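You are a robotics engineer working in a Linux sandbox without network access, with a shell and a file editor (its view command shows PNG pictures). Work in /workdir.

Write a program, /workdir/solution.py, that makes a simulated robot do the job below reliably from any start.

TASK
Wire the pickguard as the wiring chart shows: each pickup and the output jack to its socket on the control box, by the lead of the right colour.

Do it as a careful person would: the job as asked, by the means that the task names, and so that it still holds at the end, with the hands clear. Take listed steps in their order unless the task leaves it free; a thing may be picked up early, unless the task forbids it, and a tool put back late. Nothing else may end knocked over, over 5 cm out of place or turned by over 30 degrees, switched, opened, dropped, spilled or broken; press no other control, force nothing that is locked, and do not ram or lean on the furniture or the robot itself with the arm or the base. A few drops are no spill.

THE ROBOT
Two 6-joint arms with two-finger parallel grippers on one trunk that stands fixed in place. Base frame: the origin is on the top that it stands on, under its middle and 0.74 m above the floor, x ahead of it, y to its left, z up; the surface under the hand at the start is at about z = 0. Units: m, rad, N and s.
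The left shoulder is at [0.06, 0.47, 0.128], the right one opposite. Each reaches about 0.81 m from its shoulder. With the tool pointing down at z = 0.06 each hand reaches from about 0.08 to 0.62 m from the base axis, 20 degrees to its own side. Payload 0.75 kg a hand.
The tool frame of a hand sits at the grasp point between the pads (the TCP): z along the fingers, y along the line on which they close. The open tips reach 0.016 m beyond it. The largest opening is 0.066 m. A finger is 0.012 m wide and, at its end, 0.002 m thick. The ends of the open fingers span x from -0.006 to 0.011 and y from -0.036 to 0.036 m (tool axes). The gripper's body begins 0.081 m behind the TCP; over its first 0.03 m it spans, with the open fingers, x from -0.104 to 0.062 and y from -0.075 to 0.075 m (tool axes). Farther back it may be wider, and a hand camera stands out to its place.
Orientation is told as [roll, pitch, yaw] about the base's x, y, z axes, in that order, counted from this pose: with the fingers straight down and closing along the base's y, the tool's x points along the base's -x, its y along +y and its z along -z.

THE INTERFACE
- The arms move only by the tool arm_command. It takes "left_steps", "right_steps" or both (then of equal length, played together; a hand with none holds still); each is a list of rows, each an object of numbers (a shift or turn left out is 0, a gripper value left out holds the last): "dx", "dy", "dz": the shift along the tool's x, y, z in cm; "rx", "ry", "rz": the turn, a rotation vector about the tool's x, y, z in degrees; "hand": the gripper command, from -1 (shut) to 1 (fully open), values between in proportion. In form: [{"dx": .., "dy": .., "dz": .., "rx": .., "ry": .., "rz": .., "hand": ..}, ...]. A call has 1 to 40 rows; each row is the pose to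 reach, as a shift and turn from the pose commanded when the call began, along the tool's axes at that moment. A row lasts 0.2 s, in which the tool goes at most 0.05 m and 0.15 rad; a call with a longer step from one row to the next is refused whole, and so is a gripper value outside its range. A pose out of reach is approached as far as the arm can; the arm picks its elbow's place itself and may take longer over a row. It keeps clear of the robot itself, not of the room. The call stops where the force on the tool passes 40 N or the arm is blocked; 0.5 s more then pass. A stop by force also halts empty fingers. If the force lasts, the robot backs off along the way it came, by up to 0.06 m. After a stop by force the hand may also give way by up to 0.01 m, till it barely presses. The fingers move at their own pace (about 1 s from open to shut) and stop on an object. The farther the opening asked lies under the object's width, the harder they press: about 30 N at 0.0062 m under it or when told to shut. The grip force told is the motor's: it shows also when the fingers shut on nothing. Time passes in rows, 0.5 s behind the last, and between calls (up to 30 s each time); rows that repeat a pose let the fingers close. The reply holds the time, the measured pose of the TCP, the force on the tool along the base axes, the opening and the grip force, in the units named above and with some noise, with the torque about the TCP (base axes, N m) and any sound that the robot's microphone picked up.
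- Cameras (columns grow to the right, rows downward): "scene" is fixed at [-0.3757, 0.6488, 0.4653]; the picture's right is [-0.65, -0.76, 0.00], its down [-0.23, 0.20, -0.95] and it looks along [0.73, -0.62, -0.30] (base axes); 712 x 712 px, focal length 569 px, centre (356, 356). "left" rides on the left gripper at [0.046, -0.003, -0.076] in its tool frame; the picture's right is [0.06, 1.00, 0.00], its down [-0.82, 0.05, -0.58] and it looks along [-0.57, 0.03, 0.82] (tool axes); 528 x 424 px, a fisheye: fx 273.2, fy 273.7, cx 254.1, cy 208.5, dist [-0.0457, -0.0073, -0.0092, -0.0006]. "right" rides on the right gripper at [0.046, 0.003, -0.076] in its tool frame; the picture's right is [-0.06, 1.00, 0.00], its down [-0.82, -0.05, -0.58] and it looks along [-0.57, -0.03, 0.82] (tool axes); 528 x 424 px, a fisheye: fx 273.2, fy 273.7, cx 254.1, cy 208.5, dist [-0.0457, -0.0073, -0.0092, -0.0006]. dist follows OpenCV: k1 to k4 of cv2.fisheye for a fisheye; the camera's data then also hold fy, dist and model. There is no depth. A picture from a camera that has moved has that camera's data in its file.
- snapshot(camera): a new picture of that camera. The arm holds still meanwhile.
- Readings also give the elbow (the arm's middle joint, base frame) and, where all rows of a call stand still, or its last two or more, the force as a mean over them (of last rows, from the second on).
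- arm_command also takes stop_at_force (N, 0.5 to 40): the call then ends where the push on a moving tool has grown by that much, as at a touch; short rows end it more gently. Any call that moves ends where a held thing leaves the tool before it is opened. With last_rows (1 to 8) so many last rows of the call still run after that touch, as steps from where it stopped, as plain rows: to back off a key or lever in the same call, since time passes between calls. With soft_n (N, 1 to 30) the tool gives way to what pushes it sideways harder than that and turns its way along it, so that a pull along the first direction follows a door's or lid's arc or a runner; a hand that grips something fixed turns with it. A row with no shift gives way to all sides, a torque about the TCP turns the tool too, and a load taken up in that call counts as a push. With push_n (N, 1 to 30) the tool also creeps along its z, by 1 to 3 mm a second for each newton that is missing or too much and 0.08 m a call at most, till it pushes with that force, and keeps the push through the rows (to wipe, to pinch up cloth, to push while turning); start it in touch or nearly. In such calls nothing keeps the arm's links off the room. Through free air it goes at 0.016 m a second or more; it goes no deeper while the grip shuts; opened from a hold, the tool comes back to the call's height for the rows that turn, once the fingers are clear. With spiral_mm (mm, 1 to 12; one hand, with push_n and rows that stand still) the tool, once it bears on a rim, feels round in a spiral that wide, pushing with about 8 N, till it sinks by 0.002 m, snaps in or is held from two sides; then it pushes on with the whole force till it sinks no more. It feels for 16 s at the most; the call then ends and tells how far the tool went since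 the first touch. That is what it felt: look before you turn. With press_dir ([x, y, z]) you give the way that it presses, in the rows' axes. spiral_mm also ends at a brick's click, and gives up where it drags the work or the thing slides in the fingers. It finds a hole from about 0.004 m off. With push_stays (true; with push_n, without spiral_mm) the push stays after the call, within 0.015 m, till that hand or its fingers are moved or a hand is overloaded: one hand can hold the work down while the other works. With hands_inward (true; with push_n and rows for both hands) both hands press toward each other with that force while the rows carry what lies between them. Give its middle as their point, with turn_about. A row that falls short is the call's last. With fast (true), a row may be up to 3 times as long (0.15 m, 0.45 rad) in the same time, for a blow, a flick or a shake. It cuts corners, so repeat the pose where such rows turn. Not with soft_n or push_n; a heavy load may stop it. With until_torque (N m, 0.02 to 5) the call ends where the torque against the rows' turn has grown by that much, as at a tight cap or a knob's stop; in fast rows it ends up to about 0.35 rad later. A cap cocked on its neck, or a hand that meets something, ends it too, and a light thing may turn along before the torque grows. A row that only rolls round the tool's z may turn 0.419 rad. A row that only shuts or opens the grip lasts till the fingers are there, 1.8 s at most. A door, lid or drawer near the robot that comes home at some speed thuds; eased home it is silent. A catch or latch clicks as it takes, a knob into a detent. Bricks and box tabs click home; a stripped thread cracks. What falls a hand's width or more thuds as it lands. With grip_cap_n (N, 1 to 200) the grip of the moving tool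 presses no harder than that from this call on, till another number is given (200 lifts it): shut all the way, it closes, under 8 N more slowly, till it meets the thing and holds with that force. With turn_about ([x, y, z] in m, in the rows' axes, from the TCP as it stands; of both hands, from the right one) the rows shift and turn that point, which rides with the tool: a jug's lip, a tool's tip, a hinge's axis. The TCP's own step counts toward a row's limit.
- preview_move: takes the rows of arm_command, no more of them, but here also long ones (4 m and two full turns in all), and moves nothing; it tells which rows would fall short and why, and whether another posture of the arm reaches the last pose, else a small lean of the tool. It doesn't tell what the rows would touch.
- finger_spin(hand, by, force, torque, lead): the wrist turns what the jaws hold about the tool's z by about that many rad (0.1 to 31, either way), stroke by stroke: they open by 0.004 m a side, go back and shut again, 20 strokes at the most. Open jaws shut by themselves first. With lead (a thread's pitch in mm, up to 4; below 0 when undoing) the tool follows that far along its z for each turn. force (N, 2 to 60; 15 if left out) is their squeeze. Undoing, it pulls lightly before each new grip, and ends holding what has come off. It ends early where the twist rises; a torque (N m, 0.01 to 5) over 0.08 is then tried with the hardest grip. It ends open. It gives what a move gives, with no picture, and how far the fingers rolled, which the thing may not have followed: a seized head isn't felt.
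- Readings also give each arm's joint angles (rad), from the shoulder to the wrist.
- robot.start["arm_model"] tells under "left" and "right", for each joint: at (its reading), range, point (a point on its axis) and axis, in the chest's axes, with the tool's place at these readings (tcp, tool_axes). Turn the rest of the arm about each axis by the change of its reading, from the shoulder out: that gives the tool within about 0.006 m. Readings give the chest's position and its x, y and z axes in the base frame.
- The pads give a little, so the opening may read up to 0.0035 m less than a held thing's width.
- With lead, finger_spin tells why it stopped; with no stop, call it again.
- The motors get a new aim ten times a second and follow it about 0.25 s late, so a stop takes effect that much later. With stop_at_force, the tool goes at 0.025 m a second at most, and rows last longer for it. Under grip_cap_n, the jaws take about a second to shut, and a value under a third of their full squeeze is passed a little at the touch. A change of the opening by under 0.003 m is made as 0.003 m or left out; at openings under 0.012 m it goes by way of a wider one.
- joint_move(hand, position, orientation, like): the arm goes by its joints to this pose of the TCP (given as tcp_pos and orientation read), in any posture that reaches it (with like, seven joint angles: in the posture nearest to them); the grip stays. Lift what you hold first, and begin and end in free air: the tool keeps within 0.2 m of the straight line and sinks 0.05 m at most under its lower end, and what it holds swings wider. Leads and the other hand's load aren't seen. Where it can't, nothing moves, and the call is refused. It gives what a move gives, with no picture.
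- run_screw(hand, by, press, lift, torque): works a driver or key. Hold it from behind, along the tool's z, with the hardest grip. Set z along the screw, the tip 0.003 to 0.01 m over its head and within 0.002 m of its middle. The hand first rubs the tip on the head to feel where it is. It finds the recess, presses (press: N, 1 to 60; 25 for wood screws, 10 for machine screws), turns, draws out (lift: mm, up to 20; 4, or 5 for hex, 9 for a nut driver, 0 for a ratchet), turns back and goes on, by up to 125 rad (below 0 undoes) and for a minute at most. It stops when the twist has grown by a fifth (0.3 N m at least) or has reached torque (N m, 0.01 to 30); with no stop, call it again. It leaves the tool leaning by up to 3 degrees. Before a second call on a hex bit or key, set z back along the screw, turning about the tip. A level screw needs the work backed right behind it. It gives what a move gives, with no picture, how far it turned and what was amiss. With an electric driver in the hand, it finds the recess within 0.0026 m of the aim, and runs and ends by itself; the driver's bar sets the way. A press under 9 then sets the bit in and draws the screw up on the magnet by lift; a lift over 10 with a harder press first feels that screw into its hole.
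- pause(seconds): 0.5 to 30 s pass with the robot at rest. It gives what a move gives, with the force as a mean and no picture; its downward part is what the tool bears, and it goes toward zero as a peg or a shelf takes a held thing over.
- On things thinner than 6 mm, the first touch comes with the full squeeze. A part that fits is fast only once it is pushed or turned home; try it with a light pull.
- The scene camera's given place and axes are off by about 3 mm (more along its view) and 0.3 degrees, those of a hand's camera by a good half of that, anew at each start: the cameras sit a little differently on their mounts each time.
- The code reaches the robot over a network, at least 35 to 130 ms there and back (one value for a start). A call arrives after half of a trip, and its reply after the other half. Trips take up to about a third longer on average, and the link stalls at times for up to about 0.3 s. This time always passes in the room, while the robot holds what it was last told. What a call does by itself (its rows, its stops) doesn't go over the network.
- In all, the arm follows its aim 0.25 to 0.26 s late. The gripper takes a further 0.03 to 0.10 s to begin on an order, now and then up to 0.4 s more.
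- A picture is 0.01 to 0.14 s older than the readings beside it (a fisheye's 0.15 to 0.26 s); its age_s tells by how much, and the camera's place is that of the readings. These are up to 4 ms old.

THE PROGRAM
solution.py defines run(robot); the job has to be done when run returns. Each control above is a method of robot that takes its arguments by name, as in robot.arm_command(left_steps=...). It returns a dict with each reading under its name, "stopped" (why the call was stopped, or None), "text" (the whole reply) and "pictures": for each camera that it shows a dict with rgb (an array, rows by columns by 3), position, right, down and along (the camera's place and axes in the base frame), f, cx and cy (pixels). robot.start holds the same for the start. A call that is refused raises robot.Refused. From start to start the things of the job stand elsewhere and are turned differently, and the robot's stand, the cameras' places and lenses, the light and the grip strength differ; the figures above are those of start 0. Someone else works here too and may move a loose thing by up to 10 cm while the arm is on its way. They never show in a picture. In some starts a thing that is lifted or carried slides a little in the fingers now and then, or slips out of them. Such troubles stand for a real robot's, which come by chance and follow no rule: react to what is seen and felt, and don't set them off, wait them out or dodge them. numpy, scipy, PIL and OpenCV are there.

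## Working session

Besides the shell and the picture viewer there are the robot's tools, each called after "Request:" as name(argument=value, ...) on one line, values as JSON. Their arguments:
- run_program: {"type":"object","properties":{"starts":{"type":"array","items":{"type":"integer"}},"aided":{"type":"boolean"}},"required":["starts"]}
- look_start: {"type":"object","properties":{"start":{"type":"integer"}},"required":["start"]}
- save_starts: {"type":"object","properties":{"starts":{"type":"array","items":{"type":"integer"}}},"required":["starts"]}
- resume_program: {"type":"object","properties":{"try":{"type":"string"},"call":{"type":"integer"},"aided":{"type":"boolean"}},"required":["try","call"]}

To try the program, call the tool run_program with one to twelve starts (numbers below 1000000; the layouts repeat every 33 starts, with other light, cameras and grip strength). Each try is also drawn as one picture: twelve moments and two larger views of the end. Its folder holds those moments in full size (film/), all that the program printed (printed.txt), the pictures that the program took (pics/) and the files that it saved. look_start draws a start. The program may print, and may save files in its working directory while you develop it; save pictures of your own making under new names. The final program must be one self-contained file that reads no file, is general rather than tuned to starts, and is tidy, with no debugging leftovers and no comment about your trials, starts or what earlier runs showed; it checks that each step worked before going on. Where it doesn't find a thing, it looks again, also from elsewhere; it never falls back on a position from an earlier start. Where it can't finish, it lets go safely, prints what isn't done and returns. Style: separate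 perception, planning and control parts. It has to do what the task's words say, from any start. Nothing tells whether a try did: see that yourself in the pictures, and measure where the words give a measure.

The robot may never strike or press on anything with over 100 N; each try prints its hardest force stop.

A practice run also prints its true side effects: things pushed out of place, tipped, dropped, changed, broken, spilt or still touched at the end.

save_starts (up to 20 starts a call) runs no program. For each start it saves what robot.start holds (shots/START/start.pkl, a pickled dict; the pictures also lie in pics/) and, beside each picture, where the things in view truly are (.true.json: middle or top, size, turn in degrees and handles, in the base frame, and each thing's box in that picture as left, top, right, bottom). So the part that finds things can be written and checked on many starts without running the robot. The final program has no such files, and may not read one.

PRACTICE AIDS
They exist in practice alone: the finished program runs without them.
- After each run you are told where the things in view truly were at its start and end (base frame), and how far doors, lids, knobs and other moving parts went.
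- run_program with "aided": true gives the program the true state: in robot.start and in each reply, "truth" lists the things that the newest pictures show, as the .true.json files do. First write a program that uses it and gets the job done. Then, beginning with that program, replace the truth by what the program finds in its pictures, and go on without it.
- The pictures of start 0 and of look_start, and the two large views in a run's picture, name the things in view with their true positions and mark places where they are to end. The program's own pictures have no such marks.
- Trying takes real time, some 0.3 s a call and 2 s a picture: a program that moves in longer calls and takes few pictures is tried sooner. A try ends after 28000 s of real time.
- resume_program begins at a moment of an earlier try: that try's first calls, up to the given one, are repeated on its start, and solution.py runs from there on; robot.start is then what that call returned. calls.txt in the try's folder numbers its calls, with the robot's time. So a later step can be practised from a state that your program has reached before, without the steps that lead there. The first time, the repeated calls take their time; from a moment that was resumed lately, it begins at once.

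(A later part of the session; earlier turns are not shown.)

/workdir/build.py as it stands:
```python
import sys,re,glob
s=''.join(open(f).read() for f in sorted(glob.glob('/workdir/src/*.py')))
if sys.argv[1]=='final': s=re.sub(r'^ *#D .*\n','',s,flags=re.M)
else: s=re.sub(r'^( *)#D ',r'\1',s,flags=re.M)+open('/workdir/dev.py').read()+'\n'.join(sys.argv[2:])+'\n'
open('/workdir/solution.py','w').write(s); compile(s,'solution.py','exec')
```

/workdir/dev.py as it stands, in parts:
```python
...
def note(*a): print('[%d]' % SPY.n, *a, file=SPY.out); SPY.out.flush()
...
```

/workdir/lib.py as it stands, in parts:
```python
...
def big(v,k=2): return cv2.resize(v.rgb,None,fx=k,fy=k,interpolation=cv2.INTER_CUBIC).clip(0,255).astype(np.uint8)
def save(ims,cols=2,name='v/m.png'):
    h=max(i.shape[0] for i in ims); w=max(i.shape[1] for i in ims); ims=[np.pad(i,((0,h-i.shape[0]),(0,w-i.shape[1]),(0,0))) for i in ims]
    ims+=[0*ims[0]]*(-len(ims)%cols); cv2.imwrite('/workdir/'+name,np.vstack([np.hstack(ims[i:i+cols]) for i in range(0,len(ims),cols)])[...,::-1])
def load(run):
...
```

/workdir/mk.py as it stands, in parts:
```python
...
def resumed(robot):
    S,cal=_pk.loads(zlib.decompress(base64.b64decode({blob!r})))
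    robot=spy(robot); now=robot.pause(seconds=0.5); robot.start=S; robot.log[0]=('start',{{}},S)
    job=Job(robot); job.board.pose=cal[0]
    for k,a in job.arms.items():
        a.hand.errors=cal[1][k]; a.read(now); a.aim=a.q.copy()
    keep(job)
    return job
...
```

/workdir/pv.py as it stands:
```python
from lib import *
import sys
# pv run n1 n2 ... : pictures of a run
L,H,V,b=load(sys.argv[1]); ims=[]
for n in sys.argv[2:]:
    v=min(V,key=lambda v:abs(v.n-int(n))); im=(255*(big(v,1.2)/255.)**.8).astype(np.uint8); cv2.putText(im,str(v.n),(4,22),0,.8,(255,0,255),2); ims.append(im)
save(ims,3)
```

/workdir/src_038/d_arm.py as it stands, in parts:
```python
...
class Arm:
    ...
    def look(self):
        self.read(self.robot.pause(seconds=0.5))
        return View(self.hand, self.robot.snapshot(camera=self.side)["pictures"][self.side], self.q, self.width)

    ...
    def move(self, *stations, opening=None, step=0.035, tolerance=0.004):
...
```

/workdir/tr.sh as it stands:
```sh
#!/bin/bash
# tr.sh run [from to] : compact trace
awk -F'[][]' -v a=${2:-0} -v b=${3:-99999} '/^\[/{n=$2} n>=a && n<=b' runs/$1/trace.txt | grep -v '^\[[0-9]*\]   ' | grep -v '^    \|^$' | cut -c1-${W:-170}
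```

```bash
cd /workdir && W=190 ./tr.sh 038_start205 560 1260 | grep -v 'cord \|gap \|slid'
```

```text
[569] inspect 3 (316.0 -366.7 7.7 y264 p-2.5 s0.97) TRUE [ 324. -366.    5.] y265 t90
[569] grasp right False 0 [ 0.    0.   -1.67] 0.0 0.022 0.0 False cost -0.67 blocked 1.15
[572] grasp right False 0.4 [ 0.    0.4  -1.67] 0.0 0.022 0.0 False cost 2.42 blocked 1.15
[573] grasp right False -0.4 [ 0.   -0.4  -1.67] 0.0 0.022 0.0 False cost 2.42 blocked 1.15
[576] grasp right True -0.4 [ 0.   -0.4   1.47] 0.0 0.022 0.0 False cost 2.43 blocked 1.15
[588] tug red [ 316.17 -367.56    5.  ] 12
[606] down [ -0.34  -0.55 -10.79] [3.9, 2.9, 3.9]
[607] shut 0.0 (-0.3 0.0 -10.2 y0 p0.1 s0.00)
[631] down [  0.02   0.02 -10.91] [-5.9, -4.7, 2.8]
[632] shut 0.0 (0.0 0.0 -10.2 y0 p-0.1 s0.00)
[653] down [ -3.58  -1.09 -10.9 ] [-1.1, 0.5, 2.0]
[654] shut 0.0 (-3.6 0.0 -10.2 y0 p-0.1 s0.00)
[686] down [ -0.14  -0.07 -10.88] [-2.4, -2.4, -0.5]
[687] shut 0.0 (-0.1 0.0 -10.2 y0 p0.1 s0.00)
[704] search red ['(315.3 -364.3 5.0 y263 p0.0 s0.97)']
[717] inspect 3 (315.8 -365.4 7.8 y264 p-4.2 s0.93) TRUE [ 323. -365.    5.] y264 t90
[717] grasp right False 0 [ 0.    0.   -1.68] 0.0 0.022 0.0 False cost -0.81 blocked 1.15
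[720] grasp right False 0.4 [ 0.    0.4  -1.68] 0.0 0.022 0.0 False cost 2.28 blocked 1.15
[721] grasp right False -0.4 [ 0.   -0.4  -1.68] 0.0 0.022 0.0 False cost 2.28 blocked 1.15
[724] grasp right True -0.4 [ 0.   -0.4   1.46] 0.0 0.022 0.0 False cost 2.29 blocked 1.15
[736] tug red [ 315.31 -364.29    5.  ] 13
[756] down [ -1.52   0.55 -10.95] [-2.7, -1.0, 5.2]
[757] shut 0.0 (-1.5 0.0 -10.2 y0 p-0.2 s0.00)
[779] down [ -1.21   1.53 -10.81] [-1.5, -1.6, 3.7]
[780] shut 0.0 (-1.2 0.0 -10.2 y0 p-0.2 s0.00)
[803] down [ -0.89   0.77 -10.75] [-4.6, -4.1, 6.5]
[804] shut 0.0 (-0.9 0.0 -10.2 y0 p0.5 s0.00)
[833] search red ['(315.4 -362.4 5.0 y264 p0.0 s0.97)']
[846] inspect 3 (316.0 -363.9 7.7 y265 p-3.2 s0.94) TRUE [ 324. -363.    5.] y265 t90
[846] grasp right False 0 [ 0.    0.   -1.66] 0.0 0.022 0.0 False cost -0.80 blocked 1.15
[849] grasp right False 0.4 [ 0.    0.4  -1.66] 0.0 0.022 0.0 False cost 2.28 blocked 1.15
[850] grasp right False -0.4 [ 0.   -0.4  -1.66] 0.0 0.022 0.0 False cost 2.28 blocked 1.15
[853] grasp right True -0.4 [ 0.   -0.4   1.48] 0.0 0.022 0.0 False cost 2.29 blocked 1.15
[865] tug red [ 315.39 -362.35    5.  ] 11
[890] down [ -2.26   1.04 -10.96] [1.2, 1.5, 0.3]
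[891] shut 0.0 (-2.3 0.0 -10.2 y0 p0.3 s0.00)
[915] down [  0.39   0.05 -10.76] [-5.2, -3.3, 12.0]
[916] shut 0.0 (0.4 0.0 -10.2 y0 p-0.1 s0.00)
[945] down [  0.46  -0.26 -10.98] [-4.4, -3.2, 0.4]
[946] shut 0.0 (0.5 0.0 -10.2 y0 p0.1 s0.00)
[970] down [  0.42   0.55 -10.63] [-2.9, -3.5, 5.7]
[971] shut 0.0 (0.4 0.0 -10.2 y0 p-0.1 s0.00)
[1053] search red ['(313.5 -369.4 5.0 y262 p0.0 s0.96)', '(315.5 -289.0 5.0 y97 p0.0 s0.67)', '(319.2 -323.6 5.0 y80 p0.0 s0.61)']
[1068] inspect 3 (313.3 -369.5 6.7 y262 p-2.2 s0.98) TRUE [ 321. -369.    5.] y262 t90
[1068] grasp right False 0 [ 0.    0.   -1.71] 0.0 0.022 0.0 False cost -0.79 blocked 1.15
[1071] grasp right False 0.4 [ 0.    0.4  -1.71] 0.0 0.022 0.0 False cost 2.29 blocked 1.15
[1072] grasp right False -0.4 [ 0.   -0.4  -1.71] 0.0 0.022 0.0 False cost 2.29 blocked 1.15
[1075] grasp right True -0.4 [ 0.   -0.4   1.43] 0.0 0.018 0.003 False cost 2.30 blocked 0.15
[1087] down [  0.03  -3.09 -15.7 ] [-4.7, -0.1, 3.3]
[1088] shut 0.0091 (0.0 0.0 -15.7 y0 p23.1 s0.00)
[1092] laid [ 249.54 -349.92   19.26] [ 0.01 -0.4   3.13] 0.0091
[1099] search red ['(256.0 -348.5 5.0 y296 p0.0 s0.95)', '(295.6 -303.0 5.0 y128 p0.0 s0.58)']
[1112] inspect 3 (256.1 -348.1 6.4 y296 p-1.2 s1.00) TRUE [ 265. -348.    5.] y-63 t90
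[1112] grasp right False 0 [ 0.    0.   -1.11] 0.0 0.022 0.0 False cost -0.84 blocked 0.00
[1125] down [  0.    -1.32 -10.82] [-2.0, -1.5, -1.5]
[1126] shut 0.0091 (0.0 0.0 -10.2 y0 p0.0 s0.00)
[1133] held red JACK 0.0091 (0.0 0.0 -10.2 y0 p0.0 s0.00) (0.0 0.2 -10.4 y0 p0.0 s0.86) hand [ 333.25 -412.13   48.09] TRUE [ 344. -409.   38.] y0 t90 aim (0, 0)
[1140] glide [-2.53 -0.05  0.09] aim (0, 0) pitch -0.01
[1152] pushed True [13.97 -0.32 -0.04] snap 10.0
[1163] search white ['(167.6 -13.4 5.0 y213 p0.0 s1.00)', '(144.7 22.5 5.0 y213 p0.0 s1.00)']
[1178] inspect 3 (145.5 22.4 5.6 y212 p0.2 s0.95) TRUE [146.  21.   5.] y213 t90
[1178] grasp right True 0 [0.   0.   0.57] 0.0 0.022 0.0 False cost 1.16 blocked 0.00
[1192] down [ -1.27  -1.69 -10.26] [2.0, 10.3, 5.7]
[1193] shut 0.0091 (-1.3 0.0 -10.2 y0 p0.3 s0.00)
[1201] laid [ 218.89 -203.71   15.76] [-0.   -0.   -1.59] 0.0091
[1211] search white ['(199.0 -206.4 5.0 y147 p0.0 s0.97)', '(171.1 -32.6 5.0 y131 p0.0 s0.86)', '(300.7 -181.7 5.0 y242 p0.0 s0.60)']
[1225] inspect 3 (199.8 -206.8 7.7 y147 p-3.8 s0.96) TRUE [ 203. -204.    5.] y147 t90
[1225] grasp right False 0 [0.   0.   2.56] 0.0 0.022 0.0 False cost -0.71 blocked 0.00
[1239] down [ -0.35   0.31 -10.67] [-1.0, -2.3, 7.2]
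[1240] shut 0.0091 (-0.3 0.0 -10.2 y0 p-0.5 s0.00)
[1248] held white N 0.0091 (-0.3 0.0 -10.2 y0 p-0.5 s0.00) (-2.1 0.2 -10.2 y0 p-0.5 s0.86) hand [ 336.61 -218.9    48.18] TRUE [ 343. -215.   38.] y0 t90 aim (0, 0)
[1257] glide [-1.78  0.01 -0.12] aim (0, 0) pitch 0.01
```

```bash
cd /workdir && python3 - <<'E'
import pickle
for s,n in ((203,487),(204,437),(211,400)):
    L=pickle.load(open(f'runs/038_start{s}/log.pkl','rb'))
    name,k,r=L[n]
    print(s,name,len(k.get('right_steps',[])),r['stopped'],'|',[l[:200] for l in r['text'].split('\n') if 'reach' in l or 'stop' in l], r['right_tcp_pos'],r['right_force'])
L=pickle.load(open(f'runs/038_start205/log.pkl','rb'))
for n in (607,632,654,687,757,780,804,891,916,946,971,1088):
    name,k,r=L[n]; print(n,r['right_gripper_width'],r['right_finger_force'],r['right_tcp_pos'],r['right_force'])
E
cat mk.py; cat x/e7.py; grep -n CORD_RADIUS src/*.py | head -3; cat lib.py
```

```text
203 arm_command 4 None | ["right hand out of reach, approached as far as the arm can: row 4 (row 4: the arm would meet the robot's body; short by 0.012 m and 0.0 rad)"] [0.1682, -0.3797, 0.0926] [5.3, 2.5, 0.8]
204 arm_command 14 None | ["right hand out of reach, approached as far as the arm can: row 14 (row 14: the arm would meet the robot's body; short by 0.007 m and 0.0 rad)"] [0.1918, -0.4079, 0.0912] [6.5, 2.3, 0.6]
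211 arm_command 1 None | ["right hand out of reach, approached as far as the arm can: row 1 (row 1: the arm can't take that pose from this posture; short by 0.0 m and 0.052 rad)"] [0.2249, -0.3151, 0.0195] [-2.3, -2.0, 0.2]
607 0.0 18.5 [0.3027, -0.2991, 0.0166] [2.1, 2.1, 0.3]
632 0.0 20.7 [0.2932, -0.289, 0.0173] [-3.3, -2.7, 0.9]
654 0.0 21.2 [0.3009, -0.2962, 0.0167] [0.2, -0.2, 1.0]
687 0.0 18.9 [0.2965, -0.2712, 0.0167] [2.5, 3.2, 1.3]
757 0.0 20.8 [0.3071, -0.301, 0.0166] [-4.3, -2.9, 2.9]
780 0.0 21.5 [0.3052, -0.2962, 0.0167] [-1.1, -2.3, 7.2]
804 0.0 19.4 [0.2934, -0.2739, 0.0167] [-4.5, -3.5, 5.4]
891 0.0 20.0 [0.299, -0.2637, 0.017] [2.8, 1.6, -0.6]
916 0.0 22.4 [0.2964, -0.2702, 0.0166] [-5.6, -0.2, 9.1]
946 0.0 22.9 [0.3069, -0.3002, 0.0168] [-1.6, -1.5, 4.4]
971 0.0 21.7 [0.3011, -0.2702, 0.0169] [-0.3, -2.6, 1.0]
1088 0.0091 26.8 [0.3155, -0.3753, 0.0188] [-6.6, -0.5, 0.9]
import sys,pickle,base64,subprocess,zlib
run,exp=sys.argv[1:3]
L=pickle.load(open(f'/workdir/runs/{run}/log.pkl','rb')); S=dict(L[0][2]); S.pop('truth',None)
S['pictures']={k:{a:b for a,b in v.items() if a!='rgb'} for k,v in S['pictures'].items()}
cal=pickle.load(open(f'/workdir/runs/{run}/cal.pkl','rb'))
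blob=base64.b64encode(zlib.compress(pickle.dumps((S,cal)))).decode()
code=f'''
import base64,zlib
def resumed(robot):
    S,cal=_pk.loads(zlib.decompress(base64.b64decode({blob!r})))
    robot=spy(robot); now=robot.pause(seconds=0.5); robot.start=S; robot.log[0]=('start',{{}},S)
    job=Job(robot); job.board.pose=cal[0]
    for k,a in job.arms.items():
        a.hand.errors=cal[1][k]; a.read(now); a.aim=a.q.copy()
    keep(job)
    return job
'''+open(exp).read()
subprocess.run(['python3','/workdir/build.py','dev',code]+sys.argv[3:],check=True)
def _run(robot):
    job=resumed(robot)
    job.filled={'B','BRIDGE'}|set(FILLED)
    for socket in ('M',):
        for attempt in range(6):
            if job.safely(job.advance,socket,'yellow',attempt): break
    job.safely(job.is_home,'M','yellow')
    job.view_from('right',(0.31,-0.18,0.14),(0,0.3,0))
src/b_plug.py:9:CORD_RADIUS = 0.0016
src/b_plug.py:232:    seeds = camera.position + rays * (CORD_RADIUS - camera.position[2]) / rays[:, 2:]
src/e_task.py:225:                arm.rise_to(min(arm.position[2], position[2] + 0.001) + 2 * CORD_RADIUS)
import pickle,glob,sys,time,os
for f in ("a_geom","b_view","b_board","b_plug","b_qheld","c_plan"):
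    if os.path.exists(f'/workdir/src/{f}.py'): exec(open(f'/workdir/src/{f}.py').read())
np.set_printoptions(precision=2,suppress=True,linewidth=200)
def dots(im,pts,col,k=2,r=1.1):
    for p in np.reshape(pts,(-1,2)): cv2.circle(im,tuple((((p+.5)*k-.5)*16).clip(-9e4,9e4).astype(int).tolist()),int(16*r),col,-1,cv2.LINE_AA,4)
def big(v,k=2): return cv2.resize(v.rgb,None,fx=k,fy=k,interpolation=cv2.INTER_CUBIC).clip(0,255).astype(np.uint8)
def save(ims,cols=2,name='v/m.png'):
    h=max(i.shape[0] for i in ims); w=max(i.shape[1] for i in ims); ims=[np.pad(i,((0,h-i.shape[0]),(0,w-i.shape[1]),(0,0))) for i in ims]
    ims+=[0*ims[0]]*(-len(ims)%cols); cv2.imwrite('/workdir/'+name,np.vstack([np.hstack(ims[i:i+cols]) for i in range(0,len(ims),cols)])[...,::-1])
def load(run):
    L=pickle.load(open(f'/workdir/runs/{run}/log.pkl','rb')); S=L[0][2]; H={k:Hand(S,k) for k in ('right','left')}; last=S; V=[]
    for i,(n,k,r) in enumerate(L):
        if 'right_tcp_pos' in r: last=r
        if n=='snapshot' and k['camera'] in H:
            s=k['camera']; v=View(H[s],r['pictures'][s],np.array(last[s+'_joint angles'])[MOVING_JOINTS],last[s+'_gripper_width']); v.n=i; v.truth=r.get('truth'); v.width=last[s+'_gripper_width']; V.append(v)
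    b=None
    if os.path.exists(f'/workdir/runs/{run}/cal.pkl'):
        p,e=pickle.load(open(f'/workdir/runs/{run}/cal.pkl','rb')); b=Board(p)
        for k in H: H[k].errors=e[k]
    return L,H,V,b
```

```bash
cd /workdir && python3 pv.py 038_start205 568 594 620 642 676 && ls -t v | head -3
```

```text
m.png
a.png
b.png
```

View /workdir/v/m.png

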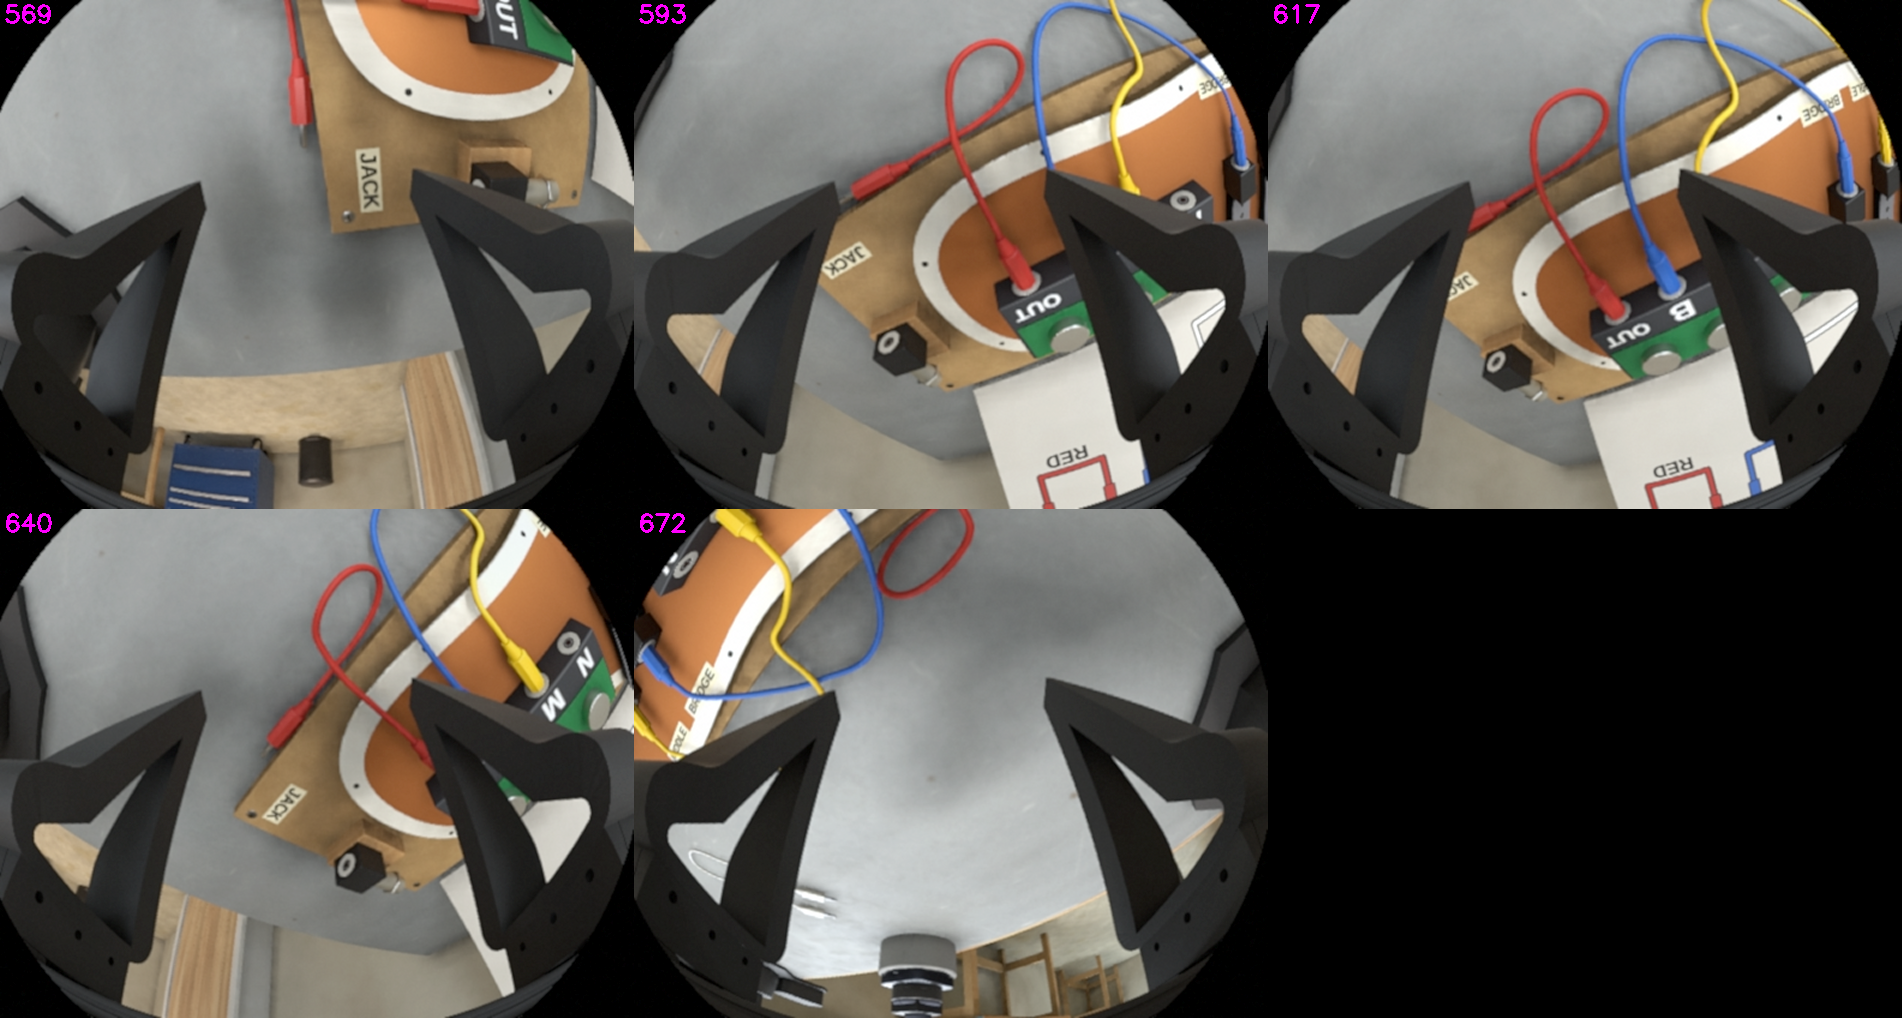

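```bash
cd /workdir && cat > x/e9.py <<'E'
def _run(robot):
    job=resumed(robot)
    arm=job.arms['right']
    arm.look(); note('w',arm.width,arm.reply['right_finger_force'])
    arm.move((arm.position+[0,0,0.012],arm.angles),tolerance=0.01)
    arm.look(); note('w',arm.width,arm.reply['right_finger_force'])
    arm.move((arm.position+[-0.05,0,0.02],arm.angles),tolerance=0.01)
    arm.look(); note('w',arm.width,arm.reply['right_finger_force'])
def verdict(): pass
E
python3 mk.py 038_start205 x/e9.py; sed -n 600,612p runs/038_start205/calls.txt | cut -c1-150; sed -n 215,276p src/b_plug.py
```

```text
600 512.5 s arm_command
601 513.2 s arm_command
602 514.0 s arm_command
603 514.8 s arm_command
604 515.5 s arm_command
605 516.3 s arm_command
606 517.0 s arm_command
607 518.4 s arm_command
608 519.2 s arm_command
609 520.3 s arm_command
610 521.3 s arm_command
611 521.4 s preview_move
612 521.4 s preview_move

def settled(plug, board):
    """The plug laid exactly level on what is under it, if that is how it seems to lie; else the plug as it is."""
    rear, front = ground_height(board, plug.at(np.array([-BODY_HALF, BODY_HALF])))
    tilted = abs(plug.pitch) > (0.12 if plug.score > 0.85 else 0.35)
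    if rear != front or tilted or not -0.003 < plug.centre[2] - PLUG_RADIUS - rear < 0.0042:
        return plug
    return Plug(np.r_[plug.centre[:2], rear + PLUG_RADIUS], plug.yaw, 0.0, plug.score)


def find_cords(sighting, board):
    """Straight stretches of a lead's cord that lie on the bare table, each given as a plug lying there."""
    camera = sighting.camera
    thickness = cv2.distanceTransform((sighting.signal > 0).astype(np.uint8), cv2.DIST_L2, 5)
    rows, columns = np.nonzero((thickness > 0) & (thickness == cv2.dilate(thickness, np.ones((3, 3)))))
    rays = camera.rays(np.c_[columns, rows])
    rays = rays[rays[:, 2] < -0.55]
    seeds = camera.position + rays * (CORD_RADIUS - camera.position[2]) / rays[:, 2:]
    yaws = np.radians(np.arange(0, 180, 7.5))
    along = axis_of(yaws, 0.0)[:, None] * np.linspace(-0.012, 0.012, 9)[:, None]
    across = np.cross(UP, axis_of(yaws, 0.0))[:, None] * 0.0055
    found = []
    for seed in seeds[ground_height(board, seeds) == 0]:
        on, left, right = (sample(sighting.signal, camera.project(seed + along + side * across)).mean(1)
                           for side in (0, 1, -1))
        scores = on - np.maximum(left, right)
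        found.append(Plug(np.r_[seed[:2], PLUG_RADIUS], yaws[scores.argmax()], 0.0, scores.max()))
    return distinct([cord for cord in found if cord.score > 0.7])


def plug_in_socket(board, socket):
    return Plug(board.socket(socket) - BODY_HALF * board.axes[:, 0], board.pose[2], 0.0)


def measure_gap(view, colour, board, socket):
    """How clearly a view shows a plug of the colour in a socket (up to 1), and how far that plug is from home."""
    sighting, home = Sighting(view, colour), plug_in_socket(board, socket)

    def scores(x, margin):
        centres = home.centre + np.c_[-x[:, 0], x[:, 1], 0 * x[:, 0]] @ board.axes.T
        return sighting.scores(centres, axis_of(home.yaw + x[:, 2], 0.0), margin)

    gaps = np.arange(-0.002, 0.012, 0.0005)
    start = gaps[scores(np.c_[gaps, 0 * gaps, 0 * gaps], 0.0013).argmax()]
    x, _ = best_of(lambda x: scores(x, 0.0008), [start, 0, 0], [0.001, 0.0006, 0.02], 6, 120)
    #D note('gap', socket, x * 1000, scores(x[None], 0.0013))
    return scores(x[None], 0.0013)[0] * (abs(x[1]) < 0.003 and x[0] < 0.0085), x[0]


def cord_at_socket(view, colour, board, socket):
    """How clearly a view shows another lead's cord along a socket's face, on both sides of its plug; up to 1."""
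    sighting = Sighting(view, colour, board)
    beside = level_grid((-0.006, 0.0065), (0.0001, 0.009), SOCKET_HEIGHT - 0.003, 0.001)
    sides = board.to_base(np.array([beside, beside * [1, -1, 1]]) + [0, SOCKETS[socket], 0])
    return sample(sighting.other_leads, sighting.camera.project(sides)).max(1).mean(1).min()


def is_plugged_in(plug, board, sockets):
    """Whether a plug that was taken to lie on the pickguard is rather in one of the sockets."""
    x, y, _ = board.to_local(plug.centre)
    return (-0.021 < x < 0 and abs(wrap(plug.yaw - board.pose[2])) < 0.3
            and any(abs(y - SOCKETS[socket]) < 0.012 for socket in sockets))
```

Request:
resume_program(try="038_start205", call=607, aided=true)

```text
start 205: the program ran to its end; ended at 525 s after 9 calls; force stops 0; side effects: guard red lead is still touched; picture: runs/039_start205/film.png
truly, at the start (base frame, m): white lead middle [0.241, 0.059, 0.002]; white plug middle [0.169, -0.014, 0.005], turned 123.0 degrees; white plug middle [0.146, 0.021, 0.005], turned 123.0 degrees; yellow lead middle [0.296, -0.193, 0.002]; yellow plug middle [0.242, -0.121, 0.005], turned 32.0 degrees; yellow plug middle [0.277, -0.099, 0.005], turned 32.0 degrees; blue lead middle [0.223, -0.319, 0.002]; blue plug middle [0.198, -0.242, 0.005], turned 3.0 degrees; blue plug middle [0.24, -0.24, 0.005], turned 3.0 degrees; red lead middle [0.317, -0.508, 0.002]; red plug middle [0.242, -0.522, 0.005], turned 84.0 degrees; red plug middle [0.246, -0.48, 0.005], turned 84.0 degrees; bracing leaflet middle [0.633, 0.545, 0.133], turned -90.0 degrees; long tone bar middle [0.315, 0.32, 0.007], turned 0.0 degrees; bridge plate middle [0.435, 0.26, 0.01], turned 0.0 degrees; short tone bar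 middle [0.305, 0.28, 0.006], turned 0.0 degrees
truly, at the end (base frame, m): white lead middle [0.241, 0.059, 0.002]; white plug middle [0.169, -0.014, 0.005], turned 123.0 degrees; white plug middle [0.146, 0.021, 0.005], turned 123.0 degrees; yellow lead middle [0.32, -0.178, 0.029]; yellow plug middle [0.394, -0.103, 0.039], turned -90.0 degrees; yellow plug middle [0.394, -0.25, 0.038], turned -90.0 degrees; blue lead middle [0.325, -0.223, 0.021]; blue plug middle [0.394, -0.156, 0.038], turned -90.0 degrees; blue plug middle [0.394, -0.284, 0.038], turned -90.0 degrees; red lead middle [0.261, -0.315, 0.039]; red plug middle [0.309, -0.36, 0.006], turned -22.0 degrees; red plug middle [0.318, -0.352, 0.023], turned -24.0 degrees; long tone bar middle [0.315, 0.32, 0.007], turned 0.0 degrees; short tone bar middle [0.305, 0.28, 0.006], turned 0.0 degrees; finger brace middle [0.29, 0.24, 0.005], turned 0.0 degrees; finger brace middle [0.295, 0.205, 0.005], turned -2.0 degrees
```

```bash
cd /workdir && cat runs/039_start205/trace.txt; python3 pv.py 039_start205 3 6 9
```

```text
[3] w 0.0 18.7
[6] w 0.0 18.8
[7] HEARD pop
[9] w 0.0 18.3
```

View /workdir/v/m.png

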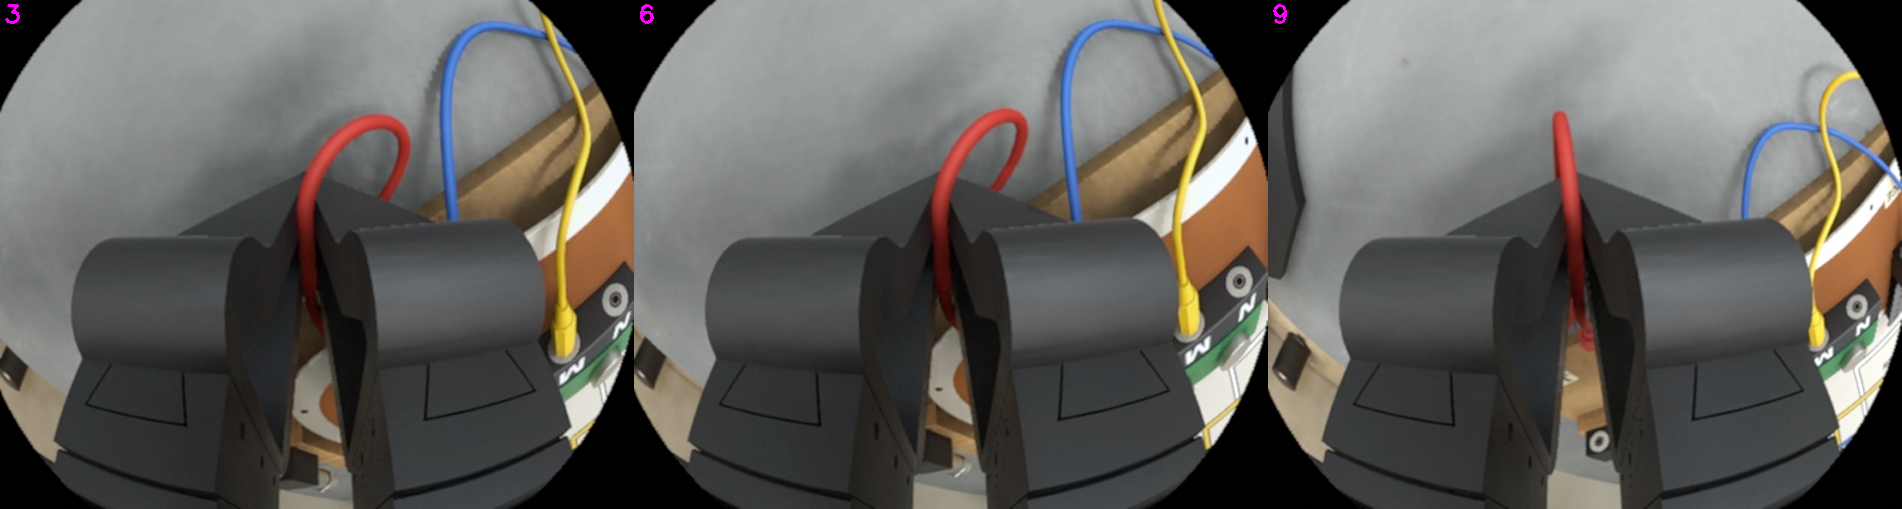

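```bash
cd /workdir && sed -n 1,75p src/b_board.py; W=190 ./tr.sh 038_start205 530 570; grep -n "raked" runs/0[23]*/trace.txt | head -20
```

```text
# ============================================================================
# Perception: the pickguard, and the hands' errors against it
# ============================================================================

# Board frame: origin on the table under the face of socket N, x into the sockets, y to the left.
GUARD_TOP = 0.026
SOCKET_HEIGHT = 0.0385
RING_RADIUS = 0.008
SOCKETS = {"NECK": 0.1664, "MIDDLE": 0.1132, "BRIDGE": 0.060,
           "N": 0.0, "M": -0.034, "B": -0.068, "OUT": -0.102, "JACK": -0.1933}
BAND_WIDTH = 0.013
# The inner edge of the pickguard's white border in mm, in pieces that have the border on their right.
BAND_PIECES = [
    [(-51.1, 186.0), (-54.9, 140.6), (-55.9, 110.4), (-55.5, 85.3), (-52.7, 55.3), (-49.3, 32.6), (-46.3, 10.0),
     (-45.1, -12.5), (-46.1, -35.1), (-48.2, -57.8), (-49.7, -77.8), (-49.7, -97.9), (-46.5, -115.5),
     (-38.7, -130.5), (-27.4, -139.6), (-12.6, -144.6), (5.0, -146.3), (20.0, -145.2), (35.7, -141.5),
     (50.1, -134.9), (59.4, -127.6)],
    [(-4.0, 203.3), (-22.6, 203.5), (-44.0, 203.0)],
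    [(62.0, 183.5), (18.0, 183.5)],
    [(69.1, 32.4), (74.1, 45.0), (84.9, 77.6), (87.5, 90.3), (91.8, 130.5), (92.7, 148.1), (93.6, 186.0)]]
LABELLED = (0.032, 0.189)       # span of y in which labels lie over the border's inner edge
# What stands on the pickguard and beside it: x, y and z from and to.
BLOCKS = np.array([
    [(0.0, 0.089), (0.153, 0.179), (0.026, 0.051)], [(0.0, 0.089), (0.100, 0.126), (0.026, 0.051)],
    [(0.0, 0.089), (0.047, 0.073), (0.026, 0.051)], [(0.0, 0.073), (-0.120, 0.019), (0.026, 0.051)],
    [(0.028, 0.068), (-0.115, 0.014), (0.051, 0.064)], [(-0.004, 0.05), (-0.209, -0.178), (0.010, 0.051)]])


class Board:
    """Where the board with the pickguard lies."""

    def __init__(self, pose):
        self.pose = np.array(pose, float)

    @property
    def axes(self):
        return turn(UP * self.pose[2])

    def to_base(self, points):
        return np.asarray(points) @ self.axes.T + np.r_[self.pose[:2], 0]

    def to_local(self, points):
        return (points - np.r_[self.pose[:2], 0]) @ self.axes

    def socket(self, name):
        return self.to_base([0.0, SOCKETS[name], SOCKET_HEIGHT])


def band_stations():
    """Points on the border's inner edge, and the directions from them into the border."""
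    points, normals = [], []
    for piece in BAND_PIECES:
        piece = np.c_[np.array(piece) / 1000, np.full(len(piece), GUARD_TOP)]
        length = np.r_[0, np.cumsum(np.linalg.norm(np.diff(piece, axis=0), axis=1))]
        curve, stations = CubicSpline(length, piece), np.arange(0, length[-1], 0.004)
        points.append(curve(stations))
        normals.append(np.cross(unit(curve(stations, 1)), UP))
    return np.vstack(points), np.vstack(normals)


def white_edges():
    """Points where the board turns white, each with the direction into the white and that along the edge."""
    inner, into = band_stations()
    along = np.cross(UP, into)
    plain = (inner[:, 0] > -0.046) | (inner[:, 1] < LABELLED[0]) | (inner[:, 1] > LABELLED[1])
    edges = [(inner[plain], into[plain], along[plain]), (inner + BAND_WIDTH * into - 0.0007 * UP, -into, along)]
    angle = np.arange(16) * np.pi / 8
    radial = np.c_[0 * angle, np.cos(angle), np.sin(angle)]
    for y in SOCKETS.values():
        edges.append(([-0.0002, y, SOCKET_HEIGHT] + RING_RADIUS * radial, -radial, np.cross([1, 0, 0], radial)))
    return [np.vstack(column) for column in zip(*edges)]


[530] glide [-1.93 -0.31 -0.09] aim (0, 0) pitch 0.01
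[541] pushed True [13.19 -0.43 -0.04] snap 10.0
[548] gap OUT [-0.47  0.25 -3.39] [1.]
[548] cord OUT 0.0
[556] search red ['(316.2 -367.6 5.0 y264 p0.0 s0.83)', '(321.2 -327.9 5.0 y81 p0.0 s0.59)', '(321.6 -312.9 5.0 y285 p0.0 s0.59)']
[569] inspect 3 (316.0 -366.7 7.7 y264 p-2.5 s0.97) TRUE [ 324. -366.    5.] y265 t90
[569] grasp right False 0 [ 0.    0.   -1.67] 0.0 0.022 0.0 False cost -0.67 blocked 1.15
runs/027_start29/trace.txt:12:[53] raked [-5.33 11.55 -0.62] [7.3, 10.7, -1.4]
```

```bash
cd /workdir && W=190 ./tr.sh 038_start210 440 862 | grep -v 'gap \|slid\|glide' | grep -v 'cord [A-Z]'
```

```text
[463] tug red [ 215.48 -453.94    5.  ] 12
[468] cord right (236.1 -419.4 5.0 y53 p0.0 s0.00) 0.0
[482] down [ -0.18   0.27 -10.01] [-7.4, -2.6, 8.8]
[483] shut 0.0004 (-0.2 0.0 -10.2 y0 p0.1 s0.00)
[492] cord right (242.7 -403.8 5.0 y38 p0.0 s0.00) 0.0
[505] down [  0.94  -0.72 -10.1 ] [-3.3, -2.9, 1.0]
[506] shut 0.0 (0.9 0.0 -10.2 y0 p-0.2 s0.00)
[514] cord right (259.1 -391.0 5.0 y30 p0.0 s0.00) 0.0
[528] down [ -0.9    0.09 -10.01] [-1.2, -2.3, 5.1]
[529] shut 0.0 (-0.9 0.0 -10.2 y0 p0.2 s0.00)
[537] cord right (253.3 -394.3 5.0 y30 p0.0 s0.00) 0.0
[551] down [-0.   -0.01 -9.99] [-2.0, -1.7, 5.0]
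[552] shut 0.0 (-0.0 0.0 -10.2 y0 p0.0 s0.00)
[561] cord right (232.9 -406.5 5.0 y37 p0.0 s0.00) 0.0
[575] down [  0.94  -0.29 -10.18] [-3.5, -0.6, 4.0]
[576] shut 0.0 (0.9 0.0 -10.2 y0 p-0.3 s0.00)
[584] cord right (240.1 -399.4 5.0 y30 p0.0 s0.00) 0.0
[598] down [  0.07  -0.07 -10.11] [-2.1, -0.1, 2.0]
[599] shut 0.0 (0.1 0.0 -10.2 y0 p-0.2 s0.00)
[607] search red ['(199.6 -433.7 5.0 y227 p0.0 s0.96)']
[627] inspect 3 (201.0 -432.9 7.9 y226 p4.6 s0.96) TRUE [ 197. -434.    7.] y45 t81
[627] grasp right False -0.4 [ 0.   -0.4  -2.35] 0.0 0.022 0.0 False cost 2.86 blocked 0.00
[640] down [  1.31  -0.79 -13.93] [-0.8, -0.8, 9.0]
[641] shut 0.009 (1.3 0.0 -13.9 y0 p22.6 s0.00)
[649] laid [ 170.28 -290.09   18.02] [-0.   -0.41 -0.  ] 0.009
[655] search red ['(179.7 -299.1 5.0 y301 p0.0 s0.97)']
[668] inspect 3 (180.0 -298.9 6.5 y301 p-1.1 s1.00) TRUE [ 180. -300.    5.] y120 t90
[668] grasp right False 0 [ 0.    0.   -1.04] 0.0 0.018 -0.003 False cost -0.81 blocked 0.01
[682] down [  0.52   2.87 -10.65] [-0.5, -2.1, 14.5]
[683] shut 0.009 (0.5 0.0 -10.2 y0 p-0.1 s0.00)
[690] held red JACK 0.009 (0.5 0.0 -10.2 y0 p-0.1 s0.00) (0.9 0.9 -10.3 y0 p-0.1 s0.83) hand [ 292.37 -409.03   48.55] TRUE [ 294. -408.   39.] y181 t91 aim (0, 0)
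[711] pushed True [14.21  0.23 -0.29] snap 10.0
[724] search white ['(360.1 115.3 5.0 y190 p0.0 s0.99)', '(354.0 157.8 5.0 y186 p0.0 s0.97)']
[737] inspect 3 (354.6 156.5 7.3 y188 p-3.9 s0.96) TRUE [351. 157.   5.] y188 t90
[737] grasp left True 0 [0.   0.   0.15] 0.0 0.022 0.0 False cost 1.42 blocked 0.00
[749] down [ -1.55  -0.68 -10.62] [1.4, -0.3, 1.0]
[750] shut 0.009 (-1.6 0.0 -10.2 y0 p0.1 s0.00)
[764] laid [173.74 -55.99  17.57] [ 0.    0.01 -2.62] 0.009
[777] search white ['(162.6 -56.7 5.0 y70 p0.0 s0.99)', '(320.5 104.0 5.0 y67 p0.0 s0.98)', '(253.2 175.5 5.0 y249 p0.0 s0.55)']
[790] inspect 3 (162.6 -56.4 7.5 y71 p-0.3 s0.77) TRUE [164. -53.   5.] y70 t90
[790] grasp right False 0 [0.   0.   1.23] 0.0 0.022 0.0 False cost -0.87 blocked 0.00
[803] down [ -0.46   0.82 -11.33] [-0.5, -3.9, 6.3]
[804] shut 0.009 (-0.5 0.0 -10.2 y0 p0.2 s0.00)
[811] held white N 0.009 (-0.5 0.0 -10.2 y0 p0.2 s0.00) (-1.6 0.9 -10.2 y0 p0.2 s0.71) hand [ 292.41 -215.67   47.8 ] TRUE [ 293. -214.   38.] y0 t90 aim (0, 0)
[835] pushed True [13.45  0.21 -0.1 ] snap 14.0
[848] search white ['(290.6 44.4 5.0 y80 p0.0 s0.95)']
```

```bash
cd /workdir && grep -n "def within" -A3 src/a_geom.py; grep -n "def ground_height" -B3 -A18 src/*.py; grep -n "def nearest" -A5 src/*.py; grep -n "BOARD_TOP\b" src/*.py | head; cat > x/e9.py <<'E'
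def _run(robot):
    job=resumed(robot)
    arm=job.arms['right']
    arm.look(); note('w',arm.width,arm.reply['right_finger_force'])
    arm.move((arm.position+[0,0,0.012],arm.angles),tolerance=0.01)
    arm.look(); note('w',arm.width,arm.reply['right_finger_force'])
    arm.move((arm.position+[0,0.05,0.01],arm.angles),tolerance=0.01)
    arm.look(); note('w',arm.width,arm.reply['right_finger_force'])
def verdict(): pass
E
python3 mk.py 038_start210 x/e9.py
```

```text
46:def within(value, span):
47-    return span[0] < value < span[1]
48-
49-
src/b_plug.py-35-    return np.stack([np.cos(yaw) * np.cos(pitch), np.sin(yaw) * np.cos(pitch), -np.sin(pitch) + 0 * yaw], -1)
src/b_plug.py-36-
src/b_plug.py-37-
src/b_plug.py:38:def ground_height(board, points):
src/b_plug.py-39-    """Height of what lies under the points: table, board, pickguard or block."""
src/b_plug.py-40-    local = board.to_local(np.reshape(points, (-1, 3)))
src/b_plug.py-41-    height = BOARD_TOP * np.all((local[:, :2] > BOARD_LOW) & (local[:, :2] < BOARD_HIGH), axis=1)
src/b_plug.py-42-    outline = GUARD_OUTLINE.astype(np.float32)
src/b_plug.py-43-    for i in np.flatnonzero(height):
src/b_plug.py-44-        if cv2.pointPolygonTest(outline, (float(local[i, 0]), float(local[i, 1])), False) >= 0:
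src/b_plug.py-45-            height[i] = GUARD_TOP
src/b_plug.py-46-    over = np.all((local[:, None, :2] > BLOCKS[:, :2, 0]) & (local[:, None, :2] < BLOCKS[:, :2, 1]), axis=2)
src/b_plug.py-47-    return np.maximum(height, (over * BLOCKS[:, 2, 1]).max(1)).reshape(np.shape(points)[:-1])
src/b_plug.py-48-
src/b_plug.py-49-
src/b_plug.py-50-def ramp(values, low, high):
src/b_plug.py-51-    return np.clip((values - low) / (high - low), 0, 1)
src/b_plug.py-52-
src/b_plug.py-53-
src/b_plug.py-54-def colour_maps(view):
src/b_plug.py-55-    """For each lead's colour, how much each pixel looks like it, from 0 to 1."""
src/b_plug.py-56-    logs = np.log(cv2.GaussianBlur(view.rgb, (0, 0), 0.6) + 8)
src/a_geom.py:28:def nearest_rotation(matrix):
src/a_geom.py-29-    u, _, vt = np.linalg.svd(matrix)
src/a_geom.py-30-    return u @ vt
src/a_geom.py-31-
src/a_geom.py-32-
src/a_geom.py-33-def hand_axes(angles):
--
src/b_plug.py:195:def nearest(plugs, place, radius):
src/b_plug.py-196-    """The plugs within a radius of a place, the nearest first."""
src/b_plug.py-197-    def distance(plug):
src/b_plug.py-198-        return np.linalg.norm(plug.centre - place)
src/b_plug.py-199-
src/b_plug.py-200-    return sorted((plug for plug in plugs if distance(plug) < radius), key=distance)
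src/b_plug.py:13:BOARD_TOP = 0.010
src/b_plug.py:41:    height = BOARD_TOP * np.all((local[:, :2] > BOARD_LOW) & (local[:, :2] < BOARD_HIGH), axis=1)
src/b_plug.py:86:    for low, high, z in (((-0.058, 0.037), (-0.042, 0.218), GUARD_TOP), ((-0.062, -0.212), (-0.040, -0.172), BOARD_TOP),
src/b_plug.py:165:        for level in (GUARD_TOP, BOARD_TOP, 0.0):
src/c_plan.py:254:            or ground_height(board, lane).max() > BOARD_TOP):
```

Request:
resume_program(try="038_start210", call=506, aided=true)

```text
start 210: the program ran to its end; ended at 446 s after 9 calls; force stops 0; side effects: guard red lead is still touched; picture: runs/040_start210/film.png
truly, at the start (base frame, m): white lead middle [0.453, 0.15, 0.002]; white plug middle [0.356, 0.115, 0.005], turned 98.0 degrees; white plug middle [0.351, 0.157, 0.005], turned 98.0 degrees; yellow lead middle [0.19, -0.213, 0.002]; yellow plug middle [0.12, -0.152, 0.005], turned 36.0 degrees; yellow plug middle [0.154, -0.128, 0.005], turned 36.0 degrees; blue lead middle [0.23, -0.391, 0.002]; blue plug middle [0.208, -0.313, 0.005], turned 1.0 degrees; blue plug middle [0.25, -0.312, 0.005], turned 1.0 degrees; red lead middle [0.283, -0.509, 0.002]; red plug middle [0.22, -0.55, 0.005], turned 107.0 degrees; red plug middle [0.208, -0.51, 0.005], turned 107.0 degrees; bracing leaflet middle [0.583, 0.545, 0.133], turned -90.0 degrees; long tone bar middle [0.265, 0.32, 0.007], turned 0.0 degrees; bridge plate middle [0.385, 0.26, 0.01], turned 0.0 degrees; wiring chart middle [0.584, -0.21, 0.133], turned -90.0 degrees
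truly, at the end (base frame, m): white lead middle [0.453, 0.15, 0.002]; white plug middle [0.356, 0.115, 0.005], turned 98.0 degrees; white plug middle [0.351, 0.157, 0.005], turned 98.0 degrees; yellow lead middle [0.263, -0.177, 0.021]; yellow plug middle [0.344, -0.103, 0.039], turned -90.0 degrees; blue lead middle [0.275, -0.223, 0.022]; blue plug middle [0.344, -0.156, 0.038], turned -91.0 degrees; blue plug middle [0.344, -0.284, 0.039], turned -90.0 degrees; red lead middle [0.274, -0.337, 0.033]; red plug middle [0.202, -0.385, 0.015], turned -140.0 degrees; long tone bar middle [0.265, 0.32, 0.007], turned 0.0 degrees; short tone bar middle [0.255, 0.28, 0.006], turned 0.0 degrees; finger brace middle [0.24, 0.24, 0.005], turned 0.0 degrees; bridge plate middle [0.385, 0.26, 0.01], turned 0.0 degrees; plate rest middle [0.385, 0.26, 0.004], turned -90.0 degrees; finger brace middle [0.245, 0.205, 0.005], turned -2.0 degrees
```

```bash
cd /workdir && cat runs/040_start210/trace.txt; python3 - <<'E'
from lib import *
ims=[]
for run,ns in (('038_start210',(468,492,514)),('040_start210',(3,6,9))):
    L,H,V,b=load(run)
    for n in ns:
        v=min(V,key=lambda v:abs(v.n-n)); im=big(v,1.0); cv2.putText(im,str(v.n),(4,22),0,.8,(255,0,255),2); ims.append(im)
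save(ims,3)
E
```

```text
[3] w 0.0 28.0
[6] w 0.0 28.1
[9] w 0.0 28.5
```

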